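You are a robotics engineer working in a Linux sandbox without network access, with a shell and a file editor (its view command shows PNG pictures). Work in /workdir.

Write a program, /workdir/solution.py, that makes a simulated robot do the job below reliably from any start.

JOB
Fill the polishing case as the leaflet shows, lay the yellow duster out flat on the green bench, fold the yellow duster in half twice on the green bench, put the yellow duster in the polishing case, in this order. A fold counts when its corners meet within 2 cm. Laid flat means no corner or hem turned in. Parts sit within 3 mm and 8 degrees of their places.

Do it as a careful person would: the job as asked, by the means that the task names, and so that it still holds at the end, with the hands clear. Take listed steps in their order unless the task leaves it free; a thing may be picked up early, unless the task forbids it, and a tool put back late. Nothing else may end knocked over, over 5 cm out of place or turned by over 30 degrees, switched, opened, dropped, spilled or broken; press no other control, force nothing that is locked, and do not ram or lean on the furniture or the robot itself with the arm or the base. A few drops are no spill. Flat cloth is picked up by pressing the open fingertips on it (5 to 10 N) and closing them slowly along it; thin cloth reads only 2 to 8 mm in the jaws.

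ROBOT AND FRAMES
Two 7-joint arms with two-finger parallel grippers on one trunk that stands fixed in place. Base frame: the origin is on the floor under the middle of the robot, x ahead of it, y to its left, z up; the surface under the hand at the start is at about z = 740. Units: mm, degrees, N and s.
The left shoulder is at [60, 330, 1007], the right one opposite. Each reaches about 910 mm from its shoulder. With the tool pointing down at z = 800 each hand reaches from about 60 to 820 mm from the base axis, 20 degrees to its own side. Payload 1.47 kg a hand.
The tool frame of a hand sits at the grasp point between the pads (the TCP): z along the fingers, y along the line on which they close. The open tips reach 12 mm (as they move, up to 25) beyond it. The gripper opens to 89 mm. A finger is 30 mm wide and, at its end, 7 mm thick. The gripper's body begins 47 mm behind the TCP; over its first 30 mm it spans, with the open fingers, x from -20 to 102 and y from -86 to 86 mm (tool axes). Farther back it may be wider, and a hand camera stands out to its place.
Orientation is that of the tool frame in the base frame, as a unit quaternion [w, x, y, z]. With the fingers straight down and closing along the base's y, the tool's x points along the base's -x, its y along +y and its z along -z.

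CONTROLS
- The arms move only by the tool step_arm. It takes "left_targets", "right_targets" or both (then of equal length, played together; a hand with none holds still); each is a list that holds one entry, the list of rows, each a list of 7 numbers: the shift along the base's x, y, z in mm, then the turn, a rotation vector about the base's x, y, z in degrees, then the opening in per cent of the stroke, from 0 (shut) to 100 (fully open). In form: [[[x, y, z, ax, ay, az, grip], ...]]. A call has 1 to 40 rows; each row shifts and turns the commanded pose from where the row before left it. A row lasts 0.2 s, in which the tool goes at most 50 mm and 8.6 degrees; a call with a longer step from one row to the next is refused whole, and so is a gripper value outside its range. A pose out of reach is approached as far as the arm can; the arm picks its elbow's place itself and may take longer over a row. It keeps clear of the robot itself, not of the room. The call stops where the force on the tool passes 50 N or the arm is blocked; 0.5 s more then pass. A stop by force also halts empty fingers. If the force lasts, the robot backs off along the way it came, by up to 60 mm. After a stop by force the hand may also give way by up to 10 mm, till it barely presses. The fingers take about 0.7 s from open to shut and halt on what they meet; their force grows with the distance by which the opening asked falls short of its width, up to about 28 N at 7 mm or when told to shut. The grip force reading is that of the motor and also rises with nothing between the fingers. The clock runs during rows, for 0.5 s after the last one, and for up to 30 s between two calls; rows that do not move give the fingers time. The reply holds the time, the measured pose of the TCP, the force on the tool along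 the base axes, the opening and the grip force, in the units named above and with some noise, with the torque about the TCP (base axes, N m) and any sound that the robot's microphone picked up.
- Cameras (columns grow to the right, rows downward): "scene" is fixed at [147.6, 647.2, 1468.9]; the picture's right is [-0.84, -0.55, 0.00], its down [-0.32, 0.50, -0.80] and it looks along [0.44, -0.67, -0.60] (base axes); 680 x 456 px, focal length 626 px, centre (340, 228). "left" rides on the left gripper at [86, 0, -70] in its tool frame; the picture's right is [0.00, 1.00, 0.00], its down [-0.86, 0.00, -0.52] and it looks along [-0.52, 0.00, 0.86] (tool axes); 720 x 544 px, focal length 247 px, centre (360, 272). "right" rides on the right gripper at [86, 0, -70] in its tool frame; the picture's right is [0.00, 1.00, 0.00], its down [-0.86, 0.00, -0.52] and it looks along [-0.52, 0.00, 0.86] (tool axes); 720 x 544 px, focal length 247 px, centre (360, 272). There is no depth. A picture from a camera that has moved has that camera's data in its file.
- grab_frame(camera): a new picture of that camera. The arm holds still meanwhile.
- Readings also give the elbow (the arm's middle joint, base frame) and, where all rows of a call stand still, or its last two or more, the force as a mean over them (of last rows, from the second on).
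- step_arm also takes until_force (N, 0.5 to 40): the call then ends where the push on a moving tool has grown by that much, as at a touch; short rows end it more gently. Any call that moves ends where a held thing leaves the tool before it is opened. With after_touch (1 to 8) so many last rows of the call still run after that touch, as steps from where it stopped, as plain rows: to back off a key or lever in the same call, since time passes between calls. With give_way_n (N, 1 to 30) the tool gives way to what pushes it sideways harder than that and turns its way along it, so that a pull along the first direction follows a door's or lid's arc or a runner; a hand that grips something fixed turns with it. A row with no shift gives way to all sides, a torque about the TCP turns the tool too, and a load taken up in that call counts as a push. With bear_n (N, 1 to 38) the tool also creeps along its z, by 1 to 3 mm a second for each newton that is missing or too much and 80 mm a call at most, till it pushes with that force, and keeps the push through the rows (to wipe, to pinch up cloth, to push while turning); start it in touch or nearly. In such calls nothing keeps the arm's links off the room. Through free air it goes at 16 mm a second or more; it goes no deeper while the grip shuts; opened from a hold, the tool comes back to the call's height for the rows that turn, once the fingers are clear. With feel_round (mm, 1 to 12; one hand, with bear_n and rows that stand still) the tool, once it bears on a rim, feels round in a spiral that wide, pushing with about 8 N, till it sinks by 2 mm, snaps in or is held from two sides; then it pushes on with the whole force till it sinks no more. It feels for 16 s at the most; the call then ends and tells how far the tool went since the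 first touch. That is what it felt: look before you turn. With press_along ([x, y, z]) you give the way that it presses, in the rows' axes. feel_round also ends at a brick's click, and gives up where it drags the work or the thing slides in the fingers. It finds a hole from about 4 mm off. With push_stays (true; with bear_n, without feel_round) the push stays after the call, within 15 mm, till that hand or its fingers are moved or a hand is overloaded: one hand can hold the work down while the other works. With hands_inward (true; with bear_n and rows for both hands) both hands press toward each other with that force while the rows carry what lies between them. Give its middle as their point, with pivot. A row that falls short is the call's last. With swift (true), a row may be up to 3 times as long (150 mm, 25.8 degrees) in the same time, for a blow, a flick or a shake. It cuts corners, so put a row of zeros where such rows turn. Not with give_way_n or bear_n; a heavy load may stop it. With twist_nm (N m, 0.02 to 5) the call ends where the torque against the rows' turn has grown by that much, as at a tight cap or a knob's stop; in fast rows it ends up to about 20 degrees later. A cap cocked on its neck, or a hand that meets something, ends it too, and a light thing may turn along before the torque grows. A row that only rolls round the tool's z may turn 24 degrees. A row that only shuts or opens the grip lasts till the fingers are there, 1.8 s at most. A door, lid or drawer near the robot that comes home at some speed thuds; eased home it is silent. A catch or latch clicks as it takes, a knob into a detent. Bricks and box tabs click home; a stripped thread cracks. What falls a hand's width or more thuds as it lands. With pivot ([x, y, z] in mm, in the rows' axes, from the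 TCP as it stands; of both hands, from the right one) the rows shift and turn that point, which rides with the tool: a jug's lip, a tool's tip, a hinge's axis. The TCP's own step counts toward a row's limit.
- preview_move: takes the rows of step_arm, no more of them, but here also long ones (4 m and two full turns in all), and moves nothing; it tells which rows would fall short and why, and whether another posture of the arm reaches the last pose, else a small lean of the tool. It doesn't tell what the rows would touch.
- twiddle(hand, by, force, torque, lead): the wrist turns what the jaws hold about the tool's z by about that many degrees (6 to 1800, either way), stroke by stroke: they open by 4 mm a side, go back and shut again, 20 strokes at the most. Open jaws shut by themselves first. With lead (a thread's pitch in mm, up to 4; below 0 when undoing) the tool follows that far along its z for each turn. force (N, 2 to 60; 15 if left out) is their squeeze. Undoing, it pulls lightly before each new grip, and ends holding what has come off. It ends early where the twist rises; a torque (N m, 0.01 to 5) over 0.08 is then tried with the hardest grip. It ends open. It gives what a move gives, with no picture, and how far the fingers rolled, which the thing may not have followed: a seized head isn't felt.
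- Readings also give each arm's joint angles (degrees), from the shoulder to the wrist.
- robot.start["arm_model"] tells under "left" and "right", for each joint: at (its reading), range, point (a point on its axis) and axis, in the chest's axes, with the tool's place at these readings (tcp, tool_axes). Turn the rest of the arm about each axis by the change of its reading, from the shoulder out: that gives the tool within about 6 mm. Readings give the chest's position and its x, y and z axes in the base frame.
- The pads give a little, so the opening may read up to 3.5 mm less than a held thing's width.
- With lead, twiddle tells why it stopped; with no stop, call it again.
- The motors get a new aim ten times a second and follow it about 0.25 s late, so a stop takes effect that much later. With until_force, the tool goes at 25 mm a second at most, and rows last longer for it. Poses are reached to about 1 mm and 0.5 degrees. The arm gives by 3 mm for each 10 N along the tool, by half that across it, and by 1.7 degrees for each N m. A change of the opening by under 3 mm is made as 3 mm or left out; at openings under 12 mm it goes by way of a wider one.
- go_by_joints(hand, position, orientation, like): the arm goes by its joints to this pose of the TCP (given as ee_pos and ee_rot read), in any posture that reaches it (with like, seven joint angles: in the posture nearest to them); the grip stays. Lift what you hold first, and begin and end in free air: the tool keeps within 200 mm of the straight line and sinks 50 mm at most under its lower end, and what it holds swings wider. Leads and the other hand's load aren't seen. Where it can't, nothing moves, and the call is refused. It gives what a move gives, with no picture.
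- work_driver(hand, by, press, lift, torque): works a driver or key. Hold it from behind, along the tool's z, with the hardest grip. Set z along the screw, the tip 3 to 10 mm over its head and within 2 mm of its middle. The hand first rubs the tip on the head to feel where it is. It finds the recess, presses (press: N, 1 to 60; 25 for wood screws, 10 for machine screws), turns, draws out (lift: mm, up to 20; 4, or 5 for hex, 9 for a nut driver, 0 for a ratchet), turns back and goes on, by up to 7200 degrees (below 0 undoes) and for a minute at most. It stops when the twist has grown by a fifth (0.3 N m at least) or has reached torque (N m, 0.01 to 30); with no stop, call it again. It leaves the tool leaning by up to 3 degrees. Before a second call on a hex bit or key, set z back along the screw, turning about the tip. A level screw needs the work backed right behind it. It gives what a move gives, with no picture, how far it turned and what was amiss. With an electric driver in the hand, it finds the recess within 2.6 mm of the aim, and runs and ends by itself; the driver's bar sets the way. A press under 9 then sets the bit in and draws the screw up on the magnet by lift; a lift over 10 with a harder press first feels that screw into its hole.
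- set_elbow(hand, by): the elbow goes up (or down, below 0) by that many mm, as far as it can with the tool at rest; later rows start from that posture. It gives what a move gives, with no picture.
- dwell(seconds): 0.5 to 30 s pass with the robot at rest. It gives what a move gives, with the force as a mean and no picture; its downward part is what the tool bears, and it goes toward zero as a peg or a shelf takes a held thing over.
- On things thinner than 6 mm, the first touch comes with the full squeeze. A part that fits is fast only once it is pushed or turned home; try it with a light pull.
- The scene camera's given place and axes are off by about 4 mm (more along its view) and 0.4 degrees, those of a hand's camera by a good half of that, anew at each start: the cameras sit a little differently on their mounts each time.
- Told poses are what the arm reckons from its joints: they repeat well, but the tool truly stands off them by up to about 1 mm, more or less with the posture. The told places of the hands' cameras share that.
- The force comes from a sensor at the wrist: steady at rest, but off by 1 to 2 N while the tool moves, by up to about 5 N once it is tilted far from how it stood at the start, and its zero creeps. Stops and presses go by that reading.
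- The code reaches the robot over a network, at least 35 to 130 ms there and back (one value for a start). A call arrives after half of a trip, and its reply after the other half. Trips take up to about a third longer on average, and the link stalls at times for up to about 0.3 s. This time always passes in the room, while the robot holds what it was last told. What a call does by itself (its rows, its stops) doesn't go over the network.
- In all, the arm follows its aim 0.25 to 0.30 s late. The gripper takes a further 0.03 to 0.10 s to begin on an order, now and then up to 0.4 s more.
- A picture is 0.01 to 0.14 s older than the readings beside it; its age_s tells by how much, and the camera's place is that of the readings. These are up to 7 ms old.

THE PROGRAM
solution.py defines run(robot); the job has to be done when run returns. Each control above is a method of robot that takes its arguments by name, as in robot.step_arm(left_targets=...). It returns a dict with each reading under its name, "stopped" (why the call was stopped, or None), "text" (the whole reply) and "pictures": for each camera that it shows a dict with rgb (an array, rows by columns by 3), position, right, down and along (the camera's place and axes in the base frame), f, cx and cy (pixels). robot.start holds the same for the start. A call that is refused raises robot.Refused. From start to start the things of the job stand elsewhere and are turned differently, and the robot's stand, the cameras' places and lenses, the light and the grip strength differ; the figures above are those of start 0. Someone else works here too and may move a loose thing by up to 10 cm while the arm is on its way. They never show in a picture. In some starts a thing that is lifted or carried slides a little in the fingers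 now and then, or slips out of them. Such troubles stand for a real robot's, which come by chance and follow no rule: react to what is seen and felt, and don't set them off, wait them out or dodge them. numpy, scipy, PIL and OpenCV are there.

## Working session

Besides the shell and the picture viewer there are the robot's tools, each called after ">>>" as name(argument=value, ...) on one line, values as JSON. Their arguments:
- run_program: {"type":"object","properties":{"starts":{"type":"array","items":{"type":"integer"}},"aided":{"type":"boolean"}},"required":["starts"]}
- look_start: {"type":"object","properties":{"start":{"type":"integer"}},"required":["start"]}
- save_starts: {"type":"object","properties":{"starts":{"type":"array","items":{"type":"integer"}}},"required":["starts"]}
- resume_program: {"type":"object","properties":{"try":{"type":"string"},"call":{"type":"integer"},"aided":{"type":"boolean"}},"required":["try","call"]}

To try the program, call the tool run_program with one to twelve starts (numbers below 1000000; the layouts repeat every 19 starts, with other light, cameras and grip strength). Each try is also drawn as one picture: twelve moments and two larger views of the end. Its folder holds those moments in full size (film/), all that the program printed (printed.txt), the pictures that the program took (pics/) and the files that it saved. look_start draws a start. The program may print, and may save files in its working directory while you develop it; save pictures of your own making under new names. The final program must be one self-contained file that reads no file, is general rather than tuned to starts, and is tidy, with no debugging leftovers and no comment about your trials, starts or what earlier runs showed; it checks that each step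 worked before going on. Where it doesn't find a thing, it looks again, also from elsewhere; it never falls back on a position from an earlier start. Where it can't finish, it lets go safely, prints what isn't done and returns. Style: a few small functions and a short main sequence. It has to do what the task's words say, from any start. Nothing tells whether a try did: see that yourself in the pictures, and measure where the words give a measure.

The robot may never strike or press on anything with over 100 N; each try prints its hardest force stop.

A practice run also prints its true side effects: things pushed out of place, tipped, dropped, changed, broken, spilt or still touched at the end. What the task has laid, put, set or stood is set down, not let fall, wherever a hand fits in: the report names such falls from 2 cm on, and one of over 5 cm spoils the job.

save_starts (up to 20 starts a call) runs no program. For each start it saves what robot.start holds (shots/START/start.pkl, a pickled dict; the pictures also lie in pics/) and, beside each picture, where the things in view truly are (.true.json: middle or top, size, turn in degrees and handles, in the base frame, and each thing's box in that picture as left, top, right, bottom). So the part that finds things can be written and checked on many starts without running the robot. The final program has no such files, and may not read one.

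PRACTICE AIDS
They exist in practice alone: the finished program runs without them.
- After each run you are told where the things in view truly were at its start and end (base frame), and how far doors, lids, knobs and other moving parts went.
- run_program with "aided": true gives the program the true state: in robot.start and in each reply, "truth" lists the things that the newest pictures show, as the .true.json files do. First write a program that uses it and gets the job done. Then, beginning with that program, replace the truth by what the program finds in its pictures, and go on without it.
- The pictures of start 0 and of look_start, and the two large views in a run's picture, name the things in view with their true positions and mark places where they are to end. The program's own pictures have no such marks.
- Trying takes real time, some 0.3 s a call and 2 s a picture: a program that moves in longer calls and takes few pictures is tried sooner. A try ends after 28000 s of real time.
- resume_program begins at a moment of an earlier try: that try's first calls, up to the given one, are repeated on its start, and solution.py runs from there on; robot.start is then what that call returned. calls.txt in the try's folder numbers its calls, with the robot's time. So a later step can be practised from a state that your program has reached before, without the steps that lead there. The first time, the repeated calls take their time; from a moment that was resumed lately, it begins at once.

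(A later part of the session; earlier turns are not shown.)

>>> run_program(starts=[54,41,26,47], aided=true)

```text
start 54: the program ran to its end; ended at 157 s after 79 calls; force stops 0; side effects: none; picture: runs/140_start54/film.png
truly, at the start (base frame, mm): white compound bar middle [254.0, -163.0, 783.0], turned -33.0 degrees; red compound bar middle [274.0, -208.0, 783.0], turned -90.0 degrees; blue compound bar middle [259.0, -423.0, 783.0], turned -118.0 degrees; hard buffing wheel middle [269.0, -290.0, 762.0], turned 18.0 degrees; yellow duster middle [614.0, 292.0, 753.0], its own corners [[521.0, 194.0, 741.0], [732.0, 246.0, 741.0], [694.0, 398.0, 741.0], [498.0, 352.0, 741.0]], 40% lying open; green bench top [595.0, -192.0, 740.0], turned -90.0 degrees; polishing case top [434.0, -217.0, 758.0], turned -90.0 degrees; polishing case middle [434.0, -265.0, 779.0], turned -90.0 degrees; polishing board middle [392.0, -265.0, 746.0], turned -90.0 degrees; polishing leaflet middle [685.0, -280.0, 873.0], turned -97.0 degrees
truly, at the end (base frame, mm): white compound bar middle [254.0, -163.0, 783.0], turned -33.0 degrees; red compound bar middle [274.0, -208.0, 783.0], turned -90.0 degrees; blue compound bar middle [259.0, -423.0, 783.0], turned -118.0 degrees; hard buffing wheel middle [269.0, -290.0, 762.0], turned 18.0 degrees; yellow duster middle [387.0, 20.0, 744.0], its own corners [[298.0, 79.0, 742.0], [304.0, 71.0, 741.0], [316.0, 80.0, 752.0], [311.0, 86.0, 747.0]], 28% lying open; green bench top [595.0, -192.0, 740.0], turned -90.0 degrees; polishing case top [434.0, -217.0, 758.0], turned -90.0 degrees; polishing board middle [392.0, -265.0, 746.0], turned -90.0 degrees; polishing case middle [434.0, -265.0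, 779.0], turned -90.0 degrees; polishing leaflet middle [685.0, -280.0, 873.0], turned -97.0 degrees
ssssflat seen-true [[1, -3], [2, -1], [0, -1], [0, -2]] area 1.00
pinch 2.0 2.0; size [161.0, 321.0] 1.05 fold1 bottom-top near (5, -9) far (4, -5) len 302
pinch 4.4 3.2; lift2 4.4 2.4 [[-2,20,-2],[-1,24,2]]; [[6,-8,-1],[13,7,5],[28,1,22]]; size [160.0, 164.0] 1.06 fold2 spread 21 B1,T2,B2-T1 [[6,-8,-1],[13,7,5],[18,1,10]]

start 41: the program ran to its end; ended at 604 s after 320 calls; force stops 0; side effects: none; picture: runs/140_start41/film.png
truly, at the start (base frame, mm): white compound bar middle [306.0, -245.0, 783.0], turned 136.0 degrees; red compound bar middle [339.0, -62.0, 783.0], turned -1.0 degrees; blue compound bar middle [295.0, -202.0, 783.0], turned -176.0 degrees; hard buffing wheel middle [306.0, -356.0, 762.0], turned 94.0 degrees; yellow duster middle [582.0, 388.0, 753.0], its own corners [[479.0, 299.0, 741.0], [695.0, 329.0, 741.0], [672.0, 485.0, 741.0], [472.0, 459.0, 741.0]], 40% lying open; green bench top [645.0, -142.0, 740.0], turned -90.0 degrees; polishing case top [484.0, -167.0, 758.0], turned -90.0 degrees; polishing case middle [484.0, -215.0, 779.0], turned -90.0 degrees; polishing board middle [442.0, -215.0, 746.0], turned -90.0 degrees; polishing leaflet middle [766.0, -93.0, 873.0], turned -91.0 degrees
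truly, at the end (base frame, mm): white compound bar middle [306.0, -245.0, 783.0], turned 136.0 degrees; red compound bar middle [316.0, -95.0, 763.0], turned -42.0 degrees; blue compound bar middle [295.0, -202.0, 783.0], turned -176.0 degrees; hard buffing wheel middle [306.0, -356.0, 762.0], turned 94.0 degrees; yellow duster middle [435.0, 51.0, 742.0], its own corners [[274.0, 122.0, 741.0], [287.0, 121.0, 741.0], [587.0, 115.0, 741.0], [574.0, 119.0, 742.0]], 51% lying open; green bench top [645.0, -142.0, 740.0], turned -90.0 degrees; polishing case top [484.0, -167.0, 758.0], turned -90.0 degrees; polishing board middle [442.0, -215.0, 746.0], turned -90.0 degrees; polishing case middle [484.0, -215.0, 779.0], turned -90.0 degrees
ssssssflat seen-true [[-1, 2], [0, 0], [0, 1], [2, 2]] area 0.99
pinch 2.4 3.2; TROUBLE the right hand did not get there: out of reach
sssssssssTROUBLE the duster does not lie flat
sssssssssTROUBLE the duster does not lie flat
sssssTROUBLE in slide the left hand did not get there: out of reach
TROUBLE the left hand did not get there: out of reach
TROUBLE the left hand did not get there: out of reach [[317, 257, 857, 270, -1, 0, 0], [318, -4, 859, 90, 0, 0, 0]] []

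start 26: the program ran to its end; ended at 203 s after 106 calls; force stops 0; side effects: none; picture: runs/140_start26/film.png
truly, at the start (base frame, mm): white compound bar middle [397.0, -202.0, 783.0], turned 176.0 degrees; red compound bar middle [410.0, -279.0, 783.0], turned -64.0 degrees; blue compound bar middle [393.0, -362.0, 783.0], turned -172.0 degrees; hard buffing wheel middle [398.0, -419.0, 762.0], turned -7.0 degrees; yellow duster middle [734.0, 222.0, 753.0], its own corners [[621.0, 147.0, 741.0], [839.0, 150.0, 741.0], [836.0, 307.0, 741.0], [635.0, 307.0, 741.0]], 39% lying open; green bench top [745.0, -242.0, 740.0], turned -90.0 degrees; polishing case top [584.0, -267.0, 758.0], turned -90.0 degrees; polishing board middle [542.0, -315.0, 746.0], turned -90.0 degrees; polishing case middle [584.0, -315.0, 779.0], turned -90.0 degrees
truly, at the end (base frame, mm): white compound bar middle [397.0, -202.0, 783.0], turned 176.0 degrees; red compound bar middle [410.0, -279.0, 783.0], turned -64.0 degrees; blue compound bar middle [393.0, -362.0, 783.0], turned -172.0 degrees; hard buffing wheel middle [398.0, -419.0, 762.0], turned -7.0 degrees; yellow duster middle [452.0, 15.0, 745.0], its own corners [[362.0, 83.0, 742.0], [366.0, 75.0, 741.0], [521.0, 6.0, 757.0], [372.0, 82.0, 753.0]], 27% lying open; green bench top [745.0, -242.0, 740.0], turned -90.0 degrees; polishing case top [584.0, -267.0, 758.0], turned -90.0 degrees; polishing board middle [542.0, -315.0, 746.0], turned -90.0 degrees; polishing case middle [584.0, -315.0, 779.0], turned -90.0 degrees
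sssssssflat seen-true [[3, -1], [1, 0], [1, -2], [3, -1]] area 0.98
pinch 2.3 2.3; size [158.0, 317.0] 1.02 fold1 bottom-top near (1, -10) far (1, -6) len 302
pinch 3.9 2.3; lift2 2.3 2.1 [[71,-18,-59],[-3,23,0]]; [[4,-9,-1],[25,1,20],[175,-65,10]]; size [155.0, 164.0] 1.02 fold2 spread 177 B1,T2,B2-T1 [[4,-8,-1],[10,-1,11],[159,-77,15]]

start 47: the program ran to its end; ended at 200 s after 106 calls; force stops 0; side effects: lk red on the floor; picture: runs/140_start47/film.png
truly, at the start (base frame, mm): white compound bar middle [448.0, -257.0, 783.0], turned -87.0 degrees; red compound bar middle [393.0, -157.0, 783.0], turned -35.0 degrees; blue compound bar middle [405.0, -292.0, 783.0], turned -54.0 degrees; hard buffing wheel middle [395.0, -387.0, 762.0], turned -78.0 degrees; yellow duster middle [701.0, 298.0, 753.0], its own corners [[593.0, 216.0, 741.0], [810.0, 234.0, 741.0], [797.0, 390.0, 741.0], [596.0, 376.0, 741.0]], 40% lying open; green bench top [745.0, -192.0, 740.0], turned -90.0 degrees; polishing case top [584.0, -218.0, 758.0], turned -90.0 degrees; polishing case middle [584.0, -265.0, 779.0], turned -90.0 degrees; polishing board middle [542.0, -265.0, 746.0], turned -90.0 degrees
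truly, at the end (base frame, mm): white compound bar middle [448.0, -257.0, 783.0], turned -87.0 degrees; red compound bar middle [136.0, -275.0, 15.0], turned 77.0 degrees; blue compound bar middle [405.0, -292.0, 783.0], turned -54.0 degrees; hard buffing wheel middle [395.0, -387.0, 762.0], turned -78.0 degrees; yellow duster middle [449.0, 4.0, 744.0], its own corners [[366.0, 60.0, 741.0], [378.0, 48.0, 740.0], [365.0, 68.0, 744.0], [363.0, 68.0, 743.0]], 29% lying open; green bench top [745.0, -192.0, 740.0], turned -90.0 degrees; polishing case top [584.0, -217.0, 758.0], turned -90.0 degrees; polishing board middle [542.0, -265.0, 746.0], turned -90.0 degrees; polishing case middle [584.0, -265.0, 779.0], turned -90.0 degrees
sssssssflat seen-true [[2, 2], [0, 4], [-3, 0], [2, 1]] area 0.98
pinch 2.3 2.0; size [161.0, 311.0] 1.01 fold1 bottom-top near (7, -18) far (7, 0) len 300
pinch 6.2 7.0; lift2 5.9 2.3 [[-2,21,-2],[-2,22,2]]; [[11,-12,-1],[-3,8,3],[3,9,12]]; size [162.0, 167.0] 1.1 fold2 spread 25 B1,T2,B2-T1 [[12,-12,-1],[-3,8,2],[-1,8,3]]
```

```bash
cd /workdir; grep " fold_first" runs/140_start41/joints.txt | head -8 | cut -c1-200; tail -3 runs/140_start41/joints.txt | cut -c1-200; awk '/ slide /{print $1,$3,$4,$5,"|",$15,$16,$17}' runs/140_start26/joints.txt | sed -n '2~4p;3~4p' | head -16
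```

```text
127 fold_first [451 274 924] g48.3 [7 -11 2 136 0 55 91] | [444 6 923] g48.1 [39 10 3 112 0 58 -41] 
143 fold_first [584 262 927] g2.4 [5 13 3 107 -1 60 17] | [321 223 925] g2.4 [61 29 5 84 -2 66 58] 
146 fold_first [617 35 782] g1.9 [23 44 7 86 -6 51 39] | [357 -11 788] g2.4 [36 9 8 143 54 22 -14] 
148 fold_first [618 34 782] g40.0 [23 44 7 85 -6 52 39] | [361 -6 790] g35.1 [40 10 5 142 57 22 -17] 
150 fold_first [619 19 843] g40.0 [24 40 7 80 -6 60 41] | [348 -33 825] g40.5 [40 0 1 146 32 29 8] 
599 slide [297 117 767] g0.0 [-40 -76 90 153 84 78 78] | [312 8 766] g0.0 [2 21 48 138 -30 31 165] 
602 slide [326 236 764] g0.0 [-55 -72 89 160 83 74 53] | [318 -4 766] g0.0 [1 20 48 139 -29 31 163] 
604 slide [317 257 881] g0.0 [-53 -76 61 157 58 87 57] | [318 -4 883] g0.0 [-13 -8 64 136 9 49 135] 
18 [650 162 765] | [420 -300 1024]
23 [454 0 766] | [420 -300 1024]
32 [509 254 765] | [456 1 766]
35 [396 220 766] | [396 -39 766]
49 [652 226 766] | [651 -26 765]
50 [656 220 766] | [655 -39 765]
66 [402 214 766] | [395 -42 766]
67 [396 220 766] | [396 -42 766]
81 [653 223 766] | [650 -35 766]
82 [657 219 765] | [656 -39 766]
96 [403 216 765] | [398 -40 766]
97 [398 222 766] | [395 -41 766]
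110 [654 224 766] | [652 -34 766]
111 [656 220 765] | [654 -40 765]
```

```bash
cd /workdir; ls; wc -l src/*.py dev/*.py; cat src/a_core.py
```

```text
__pycache__
dev
pics
runs
shots
solution.py
src
start0
   229 src/a_core.py
    79 src/b_see.py
   235 src/c_case.py
   284 src/d_cloth.py
    51 src/e_main.py
    51 dev/base.py
    59 dev/cl.py
    10 dev/data.py
    19 dev/e1.py
    21 dev/e10.py
    19 dev/e11.py
    22 dev/e12.py
    16 dev/e13.py
    11 dev/e14.py
    17 dev/e15.py
     9 dev/e16.py
    30 dev/e17.py
    20 dev/e18.py
    19 dev/e19.py
    20 dev/e2.py
    28 dev/e3.py
    10 dev/e4.py
    15 dev/e5.py
    17 dev/e6.py
    18 dev/e7.py
    11 dev/e8.py
    17 dev/e9.py
    24 dev/ex.py
     8 dev/fake.py
    37 dev/fold2_edge.py
    31 dev/fold2_mid.py
    64 dev/hook.py
    10 dev/lib.py
    11 dev/lr.py
    12 dev/m1.py
    31 dev/m2.py
    12 dev/m3.py
    14 dev/m4.py
    24 dev/m5.py
    10 dev/mont.py
    12 dev/montage.py
     8 dev/pm.py
    15 dev/rect.py
    13 dev/rp.py
     9 dev/side.py
    11 dev/strip.py
    11 dev/truths.py
    55 dev/w.py
    20 dev/wrap.py
    63 dev/x.py
     7 dev/x_2.py
     9 dev/x_c.py
    15 dev/x_fold1.py
     4 dev/x_full.py
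    27 dev/x_n.py
  1904 total
"""Fill the polishing case, lay the duster flat, fold it twice and put it in the case.

Lengths are in mm and angles in degrees, in the base frame. A hand's pose is that of the point
between its shut fingertips. At yaw 0 the hand's camera is on the robot's side; lean tips the hand
toward its camera, tilt turns it so that one finger stands lower than the other.
"""
import itertools

import cv2
import numpy as np
from scipy import ndimage, optimize
from scipy.spatial.transform import Rotation

BENCH = 740.0       # height of the bench top
TIP = 24.0          # shut fingertips beyond the TCP
OPEN = 88.8         # widest gap of the jaws
HANDS = ('left', 'right')
SHOULDER = {'left': np.array([60.0, 330.0]), 'right': np.array([60.0, -330.0])}
KEEP = np.nan       # in a pose: leave this value as it is


class Trouble(Exception):
    """A step did not come out as it should."""


# ---------------------------------------------------------------- geometry

def unit(v):
    return np.asarray(v, float) / np.linalg.norm(v)


def heading(v):
    return np.degrees(np.arctan2(v[1], v[0]))


def toward(angle):
    return np.array([np.cos(np.radians(angle)), np.sin(np.radians(angle))])


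def left_of(v):
    return np.array([-v[1], v[0]])


def pose(xy=(KEEP, KEEP), z=KEEP, yaw=KEEP, lean=0.0, tilt=0.0, gap=KEEP):
    return np.array([xy[0], xy[1], z, yaw, lean, tilt, gap], float)


def stay(gap=KEEP):
    return pose(lean=KEEP, tilt=KEEP, gap=gap)


def attitude(p):
    return Rotation.from_euler('ZXY', [p[3], p[5], 180 - p[4]], degrees=True)


def pose_of(point, turn, gap=KEEP):
    yaw, tilt, lean = (turn * Rotation.from_euler('y', 180, degrees=True)).as_euler('ZXY', degrees=True)
    return pose(point, point[2], yaw, -lean, tilt, gap)


def place(points, p):
    """Points given in a pose's own axes (z down, y along the closing line), in the base frame."""
    return p[:3] + attitude(p).apply(np.array(points, float))


def offset(p, shift=(0, 0, 0), spin=0.0, gap=KEEP):
    """The pose shifted along its own axes and spun round its own z."""
    return pose_of(place(shift, p), attitude(p) * Rotation.from_euler('z', spin, degrees=True), gap)


def carried(p, before, after):
    """Where p gets to when it is fixed to something that goes from one pose to another."""
    turn = attitude(after) * attitude(before).inv()
    return pose_of(after[:3] + turn.apply(p[:3] - before[:3]), turn * attitude(p))


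def tcp(p):
    return place([0, 0, -TIP], p)


def wrist_yaw(hand, xy, yaw):
    """The same yaw, counted so that the wrist never rolls through its end stop."""
    stop = heading(xy - SHOULDER[hand])
    return stop + (yaw - stop) % 360


# ---------------------------------------------------------------- robot

class View:
    """A picture with its camera's geometry."""

    def __init__(self, picture, error=(0, 0, 0)):
        self.rgb = np.asarray(picture['rgb'], np.float32)
        self.axes = np.array([picture[k] for k in ('right', 'down', 'along')], float)
        self.origin = np.array(picture['position'], float) - error
        self.focal, self.centre = picture['f'], np.array([picture['cx'], picture['cy']]) - 0.5

    def pixels(self, points):
        local = (np.asarray(points, float) - self.origin) @ self.axes.T
        return local[..., :2] / np.maximum(local[..., 2:], 1) * self.focal + self.centre

    def on_level(self, pixels, z):
        """Where these pixels' rays meet the level z."""
        local = (np.asarray(pixels, float) - self.centre) / self.focal
        rays = local @ self.axes[:2] + self.axes[2]
        return self.origin[:2] + rays[..., :2] * (z - self.origin[2]) / np.minimum(rays[..., 2:], -1e-3)

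    def sample(self, image, points, outside=0):
        """The image's values at a grid of points in space."""
        where = self.pixels(points).astype(np.float32)
        return cv2.remap(image, where[..., 0], where[..., 1], cv2.INTER_LINEAR, borderValue=[outside] * 3)


def grid(low, high, z, step=1.0):
    xs, ys = (np.arange(a, b, step) for a, b in zip(low, high))
    return np.stack(np.meshgrid(xs, ys, [z], indexing='ij'), -1)[:, :, 0]


class Rig:
    """The two arms, driven by poses."""

    def __init__(self, robot):
        self.robot, self.state = robot, robot.start
        self.asked = {h: self.gap(h) for h in HANDS}
        self.camera_error = {h: np.zeros(3) for h in HANDS}      # in the tool's axes

    def gap(self, hand):
        return self.state[hand + '_finger_gap']

    def force(self, hand):
        return np.array(self.state[hand + '_force'])

    def at(self, hand):
        turn = Rotation.from_quat(np.roll(self.state[hand + '_ee_rot'], -1))
        p = pose_of(self.state[hand + '_ee_pos'] + turn.apply([0, 0, TIP]), turn, self.asked[hand])
        p[3] = wrist_yaw(hand, p[:2], p[3])
        return p

    def path(self, ways, speed):
        """For each hand the poses, row by row, through its waypoints; the hands keep in step."""
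        path = {h: [self.at(h)] for h in ways}
        for goals in zip(*ways.values()):
            legs = {}
            for hand, goal in zip(ways, goals):
                start = path[hand][-1]
                goal = np.where(np.isnan(goal), start, goal)
                goal[3] = wrist_yaw(hand, goal[:2], goal[3])
                legs[hand] = start, goal
            count = int(max(max(np.linalg.norm(b[:3] - a[:3]) / speed, np.linalg.norm(b[3:6] - a[3:6]) / 7.5)
                            for a, b in legs.values())) + 1
            for hand, (a, b) in legs.items():
                path[hand] += [np.append(a[:6] + (b - a)[:6] * (k + 1) / count, b[6]) for k in range(count)]
        return path

    def play(self, path, **options):
        rows = {h: [[*(tcp(b) - tcp(a)), *(attitude(b) * attitude(a).inv()).as_rotvec(degrees=True),
                     np.clip(100 * b[6] / OPEN, 0, 100)] for a, b in zip(p, p[1:])] for h, p in path.items()}
        for first in range(0, max(map(len, rows.values())), 40):
            part = {h + '_targets': [np.array(r[first:first + 40]).tolist()] for h, r in rows.items()}
            self.state = self.robot.step_arm(**part, **options)
            if self.state['stopped']:
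                break
        self.asked.update({h: p[-1][6] for h, p in path.items()})
        return self.state['stopped']

    def move(self, ways, speed=40.0, **options):
        """Move the hands through their waypoints, at most `speed` mm a row. Returns why it stopped.

        A slow move goes on once more after a stop by a force that does not last.
        """
        path = self.path(ways, speed)
        stopped = self.play(path, **options)
        if stopped and 'force' in stopped and speed <= 30 and not options:
            done = np.argmin(sum(np.linalg.norm((p[:-1] - self.at(h))[:, :6], axis=1) for h, p in path.items()))
            stopped = self.play(self.path({h: p[done + 1:] for h, p in path.items()}, speed))
        missed = [h for h, p in path.items() if np.linalg.norm(self.at(h)[:3] - p[-1][:3]) > 15]
        if missed and not options:
            raise Trouble(f'the {missed[0]} hand did not get there: {stopped or "out of reach"}')
        return stopped

    def go(self, hand, *way, **options):
        return self.move({hand: way}, **options)

    def press(self, hands, force):
        self.move({h: [stay()] * 3 for h in hands}, bear_n=force)

    def rise(self, hands, z):
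        self.move({h: [pose(z=max(z, self.at(h)[2]), lean=KEEP, tilt=KEEP)] for h in hands})

    def unwind(self, hand, goal):
        """Go to a pose by the joints, into the plain elbow-up posture."""
        side = 1 if hand == 'right' else -1
        azimuth = heading(goal[:2] - SHOULDER[hand])
        like = [side * azimuth, 10, 0, 110, 0, 65, side * (180 - (goal[3] - azimuth) % 360)]
        self.state = self.robot.go_by_joints(hand=hand, position=tcp(goal).tolist(), like=np.array(like).tolist(),
                                             orientation=np.roll(attitude(goal).as_quat(), 1).tolist())

    def look(self, hand):
        self.go(hand, stay(), stay(), stay())
        picture = self.robot.grab_frame(camera=hand)['pictures'][hand]
        return View(picture, attitude(self.at(hand)).apply(self.camera_error[hand]))

    def look_from(self, hand, xy, z, yaw):
        """A picture with the camera straight over xy and the fingertips at z."""
        self.rise([hand], z)
        self.go(hand, pose(xy + 86 * toward(yaw), KEEP, yaw), pose(z=z))
        return self.look(hand)

    def calibrate(self, hand, yaw, seen, seen_opposite, height_error=0.0):
        """Learn the camera's offset from one point's place as seen at this yaw and at the opposite one."""
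        error = np.append((seen - seen_opposite) / 2, height_error)
        self.camera_error[hand] += attitude(pose(yaw=yaw)).inv().apply(error)

    def look_down(self, hand, xy, height, yaw):
        """A picture from that height over the bench, with xy in the part that the fingers leave free."""
        spot = xy + toward(yaw) * (86 - 0.22 * height)
        reach = spot - SHOULDER[hand]
        spot = SHOULDER[hand] + unit(reach) * min(np.linalg.norm(reach), 560)
        self.go(hand, pose(spot, BENCH + height - 70 - TIP, yaw, gap=OPEN))
        return self.look(hand)


REST = {'left': pose((420, 400), 1000, 270, gap=OPEN), 'right': pose((420, -300), 1000, 90, gap=OPEN)}


def park(rig, hand):
    rig.rise([hand], 900)
    rig.go(hand, REST[hand])
```

```bash
cd /workdir; cat src/d_cloth.py src/e_main.py
```

```text
# ---------------------------------------------------------------- the duster

SIDE = 300.0        # the duster's edge
BITE = 48.0         # length of cloth that a pinch gathers


class Site:
    """Where the duster is laid out (its near right corner) and where its folded strip goes (the middle)."""

    def __init__(self, rig, case):
        y = case.pose[1]
        view = rig.look_from('right', (case.front + 100, y + 130), 1040, 90)
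        lane = grid((case.front + 45, y + 60), (case.front + 110, y + 300), BENCH + 8)
        taken = np.median(view.sample(tint(view, 'green'), lane), axis=0) < 0.3
        self.front, self.free_from = case.front, lane[0, taken, 1].max(initial=y + 150) + 5
        x = np.clip(case.front + 40, 285, 375)
        self.corner = np.array([x, max(self.free_from + 30, -60)])
        self.strip = np.array([max(x + 160, 475), max(self.free_from + 65, -25) + 75])


def yellow(rgb):
    """Above 0 on the duster, below 0 on the green bench and on grey things."""
    r, g, b = np.moveaxis(rgb, -1, 0)
    return (np.minimum(r, 1.25 * g) - b) / (r + g + b + 30) - 0.09


def duster_patch(view, low, high, z=BENCH + 2):
    """The duster's silhouette within a box, as points a millimetre apart, and whether all of it shows."""
    points = grid(low, high, z)
    score = view.sample(yellow(cv2.GaussianBlur(view.rgb, (0, 0), 0.7)), points, outside=-1)
    labels, _ = ndimage.label(ndimage.binary_opening(score > 0, iterations=2))
    votes = np.bincount(labels[score > 0.16], minlength=2)[1:]
    if votes.max() < 2500:
        return None, False
    patch = ndimage.binary_fill_holes(labels == votes.argmax() + 1)
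    patch = ndimage.binary_dilation(patch, iterations=4, mask=patch | (score > 0))
    columns, rows = view.pixels(points[patch]).T
    height, width = view.rgb.shape[:2]
    whole = min(columns.min(), rows.min(), width - columns.max(), 0.56 * height - rows.max()) > 3
    return points[patch][:, :2], whole


def find_duster(rig, site, guess, height=450, yaw=270):
    """Look at the duster from above until all of it is in the picture."""
    others = [site.corner + (300, 400), site.corner + (150, 100), site.corner + (300, 200)]
    for _ in range(5):
        view = rig.look_down('left', guess, height, yaw)
        patch, whole = duster_patch(view, (site.front + 1, site.free_from), site.corner + (720, 620))
        if whole:
            return patch
        if patch is None and not others:
            break
        guess = others.pop() if patch is None else (patch.min(0) + patch.max(0)) / 2
        height = min(height + 50, 520)
    raise Trouble('the duster is not to be seen')


def corners_of(patch):
    """The four corners of a silhouette, anticlockwise from the near right one."""
    hull = cv2.approxPolyDP(cv2.convexHull(patch.astype(np.float32)), 3, True)[:, 0].astype(float)
    bulk = [np.mean(np.linalg.norm(patch - p, axis=1) < 25) * len(patch) / (np.pi * 25 ** 2) for p in hull]

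    def merit(pick):
        return cv2.contourArea(hull[list(pick)].astype(np.float32)) * (1 - np.mean([bulk[i] for i in pick]))

    if len(hull) < 4:
        raise Trouble('the duster shows no four corners')
    corners = hull[list(max(itertools.combinations(range(len(hull)), 4), key=merit))]
    return np.roll(corners, -corners.sum(1).argmin(), axis=0)


def inside(patch, corner):
    """A spot for the fingertips just inside a corner."""
    return corner + 28 * unit(patch[np.linalg.norm(patch - corner, axis=1) < 35].mean(0) - corner)


def edge_along(patch, start, direction, width=12):
    """The silhouette's last point on the line from start in that direction."""
    offsets = patch - start
    lane = offsets[np.abs(offsets @ left_of(direction)) < width] @ direction
    if not len(lane):
        raise Trouble('the duster has lost its shape')
    return start + direction * np.sort(lane)[-min(len(lane), 6)]


def slide(rig, strokes):
    """Press the shut fingertips on the cloth and draw it from one spot to another."""
    rig.move({h: [pose(a, 860, REST[h][3], gap=0), pose(a, BENCH + 4)] for h, (a, _) in strokes.items()})
    rig.press(strokes, 4)
    rig.move({h: [pose(b)] for h, (_, b) in strokes.items()}, speed=12, bear_n=4)
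    rig.rise(strokes, 860)


def lay_flat(rig, site):
    """Draw the corners out to those of a square until the duster covers all of it. Returns its silhouette."""
    square = site.corner + np.array([(0, 0), (SIDE, 0), (SIDE, SIDE), (0, SIDE)])
    spots = square + 20 * np.array([(1, 1), (-1, 1), (-1, -1), (1, -1)])
    guess = site.corner + (330, 350)
    for _ in range(9):
        patch = find_duster(rig, site, guess)
        corners = corners_of(patch)
        off = np.linalg.norm(corners - square, axis=1)
        if off.max() < 7 and len(patch) > 0.94 * SIDE ** 2:
            return patch
        grips = np.array([inside(patch, c) for c in corners])
        goals = np.where(off[:, None] < 25, grips + square - corners, spots)
        if np.linalg.norm(grips[0] - SHOULDER['right']) > 670:
            slide(rig, {'left': (grips[0], spots[0] + (60, 40))})
            guess = spots[0] + (170, 150)
            continue
        left, right = (3, 0) if off[[0, 3]].max() > min(15, off[[1, 2]].max()) else (2, 1)
        slide(rig, {'left': (grips[left], goals[left]), 'right': (grips[right], goals[right])})
        park(rig, 'right')
        guess = square.mean(0)
    raise Trouble('the duster does not lie flat')


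def measure_flat(rig, site, patch):
    """The flat duster's silhouette, freed of the left camera's offset by two opposite looks."""
    one, other = (find_duster(rig, site, patch.mean(0), 400, yaw) for yaw in (90, 270))
    rig.calibrate('left', 90, one.mean(0), other.mean(0))
    return other + (one.mean(0) - other.mean(0)) / 2


def check_size(patch, length, width, slack=32):
    sides = sorted(cv2.minAreaRect(patch.astype(np.float32))[1])
    if np.abs(np.subtract(sides, (width, length))).max() > slack or len(patch) < 0.85 * length * width:
        raise Trouble(f'the duster measures {sides[1]:.0f} by {sides[0]:.0f} mm')


def closing(start, slip=0.0, until=15, step=6, steepest=5):
    """Waypoints on which the jaws close slowly from this pose; the hand goes `slip` mm along its closing line."""
    gaps = [*np.arange(start[6] - step, until, -step)] + [0, 0, 0] * (until <= 15)
    along = left_of(toward(start[3])) * slip / start[6]
    tilts = [np.clip(start[5] * (start[6] + 7) / (g + 7), -steepest, steepest) for g in gaps]
    return [pose(start[:2] + along * (start[6] - g), KEEP, start[3], start[4], t, g) for g, t in zip(gaps, tilts)]


def pinch(rig, starts, force, slips=None):
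    """Set the open fingertips on the cloth, press and gather it between them. Returns the jaws' gaps."""
    rig.move({h: [pose(p, BENCH + 50, *p[3:]), pose(p, BENCH + 3 + 0.26 * p[4], *p[3:])] for h, p in starts.items()})
    rig.press(starts, force)
    rig.move({h: closing(p, slips[h] if slips else 0) for h, p in starts.items()}, bear_n=force)
    return [rig.gap(h) for h in starts]


def together(rig, *stages, **options):
    """Move both hands; each stage is a pair of poses, left and right."""
    return rig.move(dict(zip(HANDS, zip(*stages))), **options)


def fold_first(rig, site):
    """Lift the flat duster by its middle line, turn it, and lay it down with the fold toward the case."""
    patch = measure_flat(rig, site, lay_flat(rig, site))
    corners = corners_of(patch)
    ends = (corners[2] + corners[3]) / 2, (corners[0] + corners[1]) / 2
    line = unit(ends[0] - ends[1])
    ends = edge_along(patch, ends[0], line) - 19 * line, edge_along(patch, ends[1], -line) + 19 * line
    middle, half = (ends[0] + ends[1]) / 2, np.linalg.norm(ends[0] - ends[1]) / 2

    def hands(xy, z, angle, gap=KEEP, tilt=0):
        return [pose(xy + side * half * toward(angle), z, angle + 180 + P['skew'] * (z < 901 and angle != 8), 0, tilt * (side < 0), gap) for side in (1, -1)]

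    start, angle = heading(line), 8.0
    across = -left_of(toward(angle))
    crease = site.strip + 75 * across
    hang = crease - 230 * across
    for hand, over in zip(HANDS, hands(middle, 940, start)):
        rig.unwind(hand, over)
    together(rig, hands(middle, 900, start, BITE))
    if not all(1 < gap < 3.6 for gap in pinch(rig, dict(zip(HANDS, hands(middle, BENCH, start, BITE))), 7)):
        raise Trouble('the pinch did not raise one clean ridge')
    together(rig, *[hands(middle + (hang - middle) * k, 905, start + (angle - start) * k)
                    for k in np.linspace(0, 1, 6)], speed=20)
    together(rig, *[hands(crease - across * s, z, angle, tilt=tilt) for s, z, tilt in
                    ((230, 905, 0), (230, 892, 0), (120, 870, 0), (30, 800, -20), (0, 758, -25))], speed=30)
    together(rig, hands(crease, 758, angle, 40, -25), speed=15)
    together(rig, hands(crease + across * 15, 820, angle, tilt=-15), speed=30)
    together(rig, [pose(site.strip + (60, 130), 960, 270), pose(site.strip + (-100, -150), 960, 100)])


def shows_duster(view, spots):
    return np.max(view.sample(yellow(view.rgb), np.insert([spots], 2, BENCH, axis=2))) > 0.1


def fold_second(rig, site, bite=56, short=40, aside=-1):
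    """Take the strip's far end, both layers, and lay it over on the near end."""
    patch = find_duster(rig, site, site.strip, 300)
    check_size(patch, SIDE, SIDE / 2)
    corners = corners_of(patch)
    way = unit(corners[3] - corners[2])
    across = left_of(way)
    width = (edge_along(patch, corners[2] + way * 30, across) - corners[2]) @ across
    lanes = {'left': 25, 'right': width - 22}
    far = {h: edge_along(patch, corners[2] + across * lanes[h], -way, 15) for h in HANDS}
    near = {h: edge_along(patch, corners[3] + across * lanes[h], way) for h in HANDS}
    yaw = {'left': heading(across), 'right': heading(-across)}
    lean, ahead = {'left': 0, 'right': 10}, {'left': -1, 'right': 1}

    def hands(share, z, tilt, more=0.0, gap=KEEP, spread=5):
        """Poses at that share of the way, `more` mm further on, pointing back by tilt."""
        return [pose(far[h] + (near[h] + across * aside - far[h]) * share + way * more, z,
                     yaw[h], lean[h] + spread, -tilt * ahead[h], gap) for h in HANDS]

    starts = dict(zip(HANDS, hands(0, BENCH, 0, bite / 2 - 3, bite, 0)))
    starts['left'][5] = -1.9
    for hand, p in starts.items():
        rig.unwind(hand, pose(p[:2] - toward(p[3]) * 100, 940, p[3]))
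    rig.move({h: [pose(p[:2] - toward(p[3]) * 40, 860, *p[3:])] for h, p in starts.items()})
    pinch(rig, starts, 11, {h: ahead[h] * bite / 2 for h in HANDS})
    try:
        together(rig, hands(0, 790, 0, bite + 8), hands(0.32, 830, 0), speed=12)
        probe(rig, 'lift2')
        if min(map(rig.gap, HANDS)) < 1 or shows_duster(rig.look('left'), [far[h] + way * 15 for h in HANDS]):
            raise Trouble('the hands do not hold both layers')
    except Trouble:
        together(rig, hands(0, 775, 0, 45), hands(0, 750, 0, 25), hands(0, 750, 0, 25, 40), hands(0, 790, 0, 0), speed=10)
        together(rig, hands(0, 790, 0, 80, 0), hands(0, 745, 0, 80), hands(0, 745, 0, -10), hands(0, 860, 0), speed=12)
        raise
    together(rig, hands(0.5, 843, 5), hands(0.68, 820, 20), hands(1, 768, 40, -short), speed=12)
    together(rig, hands(1, 768, 40, -short, 40), hands(1, 808, 40, 40 - short), speed=8)
    together(rig, hands(1, 825, 0, -30, 0), speed=30)
    probe(rig, 'let2')
    together(rig, hands(1, 780, 0, -60), hands(1, 744, 0, -16), speed=8)       # pat the turned-out flap down
    rig.rise(HANDS, 860)
    rig.go('right', pose(near['right'] + across * 100, 900, yaw['right']))


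def take_packet(rig, site, deep=76):
    """The left hand raises the last fold, and the right hand takes all layers there by their faces.

    Returns the pose of the packet's middle, moved on by the length that the fingers gathered.
    """
    patch = find_duster(rig, site, site.strip - (70, 0), 300)
    check_size(patch, SIDE / 2, SIDE / 2)
    corners = corners_of(patch)
    across = unit(corners[1] - corners[2])
    way = -left_of(across)
    end, middle = (edge_along(patch, corners[2] + across * lane, -way, 15) for lane in (22, 85))
    start = pose(end + way * 26, BENCH + 3, heading(across), 0, -1, 62)
    grip = pose(middle + way * (deep - 42), BENCH - 3, heading(-across), 0, 2, 84)
    rig.unwind('left', pose(end - across * 100, 940, start[3]))
    rig.unwind('right', pose(grip[:2] + across * 130, 940, grip[3]))
    rig.go('left', pose(start, 800, *start[3:]), start)
    rig.press(['left'], 14)
    rig.go('left', *closing(start, -31, 22, 4), bear_n=14)
    held = end + way * 55
    rig.go('left', pose(held - way * 6, rig.at('left')[2] + 19, gap=0), pose(held), stay())
    rig.go('left', pose(held + way * 2, BENCH + 23, lean=28), speed=8)
    rig.go('right', pose(grip[:2] + across * 60, 880, *grip[3:]), pose(grip, 815, *grip[3:]), grip, speed=25)
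    rig.move({'right': [stay()] * 3}, bear_n=6, push_stays=True)
    rig.go('left', pose(held + way * 12, BENCH + 27, lean=KEEP), speed=8)
    rig.go('right', *closing(grip, 40, 15, 4, 12), bear_n=6)
    rig.go('left', stay(30), stay())
    rig.go('left', pose(held - across * 50, 830, lean=28), pose(held - across * 200, 900, 270, gap=OPEN), speed=25)
    if rig.gap('right') < 1:
        raise Trouble('the fingers did not get the folded duster')
    centre = corners.mean(0)
    return pose(centre + way * ((middle - centre) @ way + deep), BENCH, heading(way))


def put_in_case(rig, case, packet):
    """Lift the packet, trail it in over the case's near wall and lay it down."""
    held = rig.at('right')
    held[5] = 0

    def carry(*poses, speed=12):
        rig.go('right', *[np.append(carried(held, packet, p)[:6], p[6]) for p in poses], speed=speed)

    def over(x, z, gap=KEEP):
        return pose(case.at(x, -48), z, case.pose[3], gap=gap)

    carry(*[pose(packet[:2] + toward(packet[3]) * s, z, packet[3]) for s, z in ((10, 778), (50, 848), (50, 880))])
    carry(over(-140, 880), speed=20)
    carry(over(-135, 860), over(-90, 838), over(-16, 800), over(8, 775), over(14, 763))
    carry(over(22, 763, 30), over(29, 788), over(49, 838), speed=8)


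def check_in_case(rig, case):
    view = rig.look_from('right', case.at(0, -20), 950, 90)
    patch, _ = duster_patch(view, case.at(0, -48) - 200, case.at(0, -48) + 200, INLAY - 12)
    if patch is None or np.abs(patch - case.at(0, -48)).max() > 104:
        raise Trouble('the duster does not lie within the case')


# ---------------------------------------------------------------- the job

def let_go(rig):
    """Lower whatever is still held, open the hands and take them clear."""
    for hand in HANDS:
        try:
            if rig.asked[hand] == 0 and rig.gap(hand) > 1:
                rig.go(hand, pose(z=BENCH + 12, lean=KEEP, tilt=KEEP), until_force=4)
            rig.go(hand, stay(rig.gap(hand) + 25), stay())
            rig.rise([hand], 940)
        except (Trouble, rig.robot.Refused):
            continue


def attempt(step, rig, *things):
    """Do a step that checks itself, and begin it anew where it goes wrong."""
    for _ in range(3):
        try:
            return step(rig, *things)
        except Trouble as e:
            note('TROUBLE', e)
            let_go(rig)
            for hand in HANDS:
                park(rig, hand)
    return step(rig, *things)


def run(robot):
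    rig = Rig(robot)
    steps = ['fill the case', 'lay the duster flat', 'fold it twice', 'put it in the case']
    try:
        for hand in HANDS:
            rig.unwind(hand, REST[hand])
        case = Case(rig)
        fill_case(rig, case)
        steps.pop(0)
        site = Site(rig, case)
        park(rig, 'right')
        lay_flat(rig, site)
        steps.pop(0)
        attempt(fold_first, rig, site)
        attempt(fold_second, rig, site)
        steps.pop(0)
        put_in_case(rig, case, take_packet(rig, site))
        check_in_case(rig, case)
        park(rig, 'right')
    except (Trouble, robot.Refused) as trouble:
        let_go(rig)
        print(f'Not done: {", ".join(steps)} ({trouble})')
```

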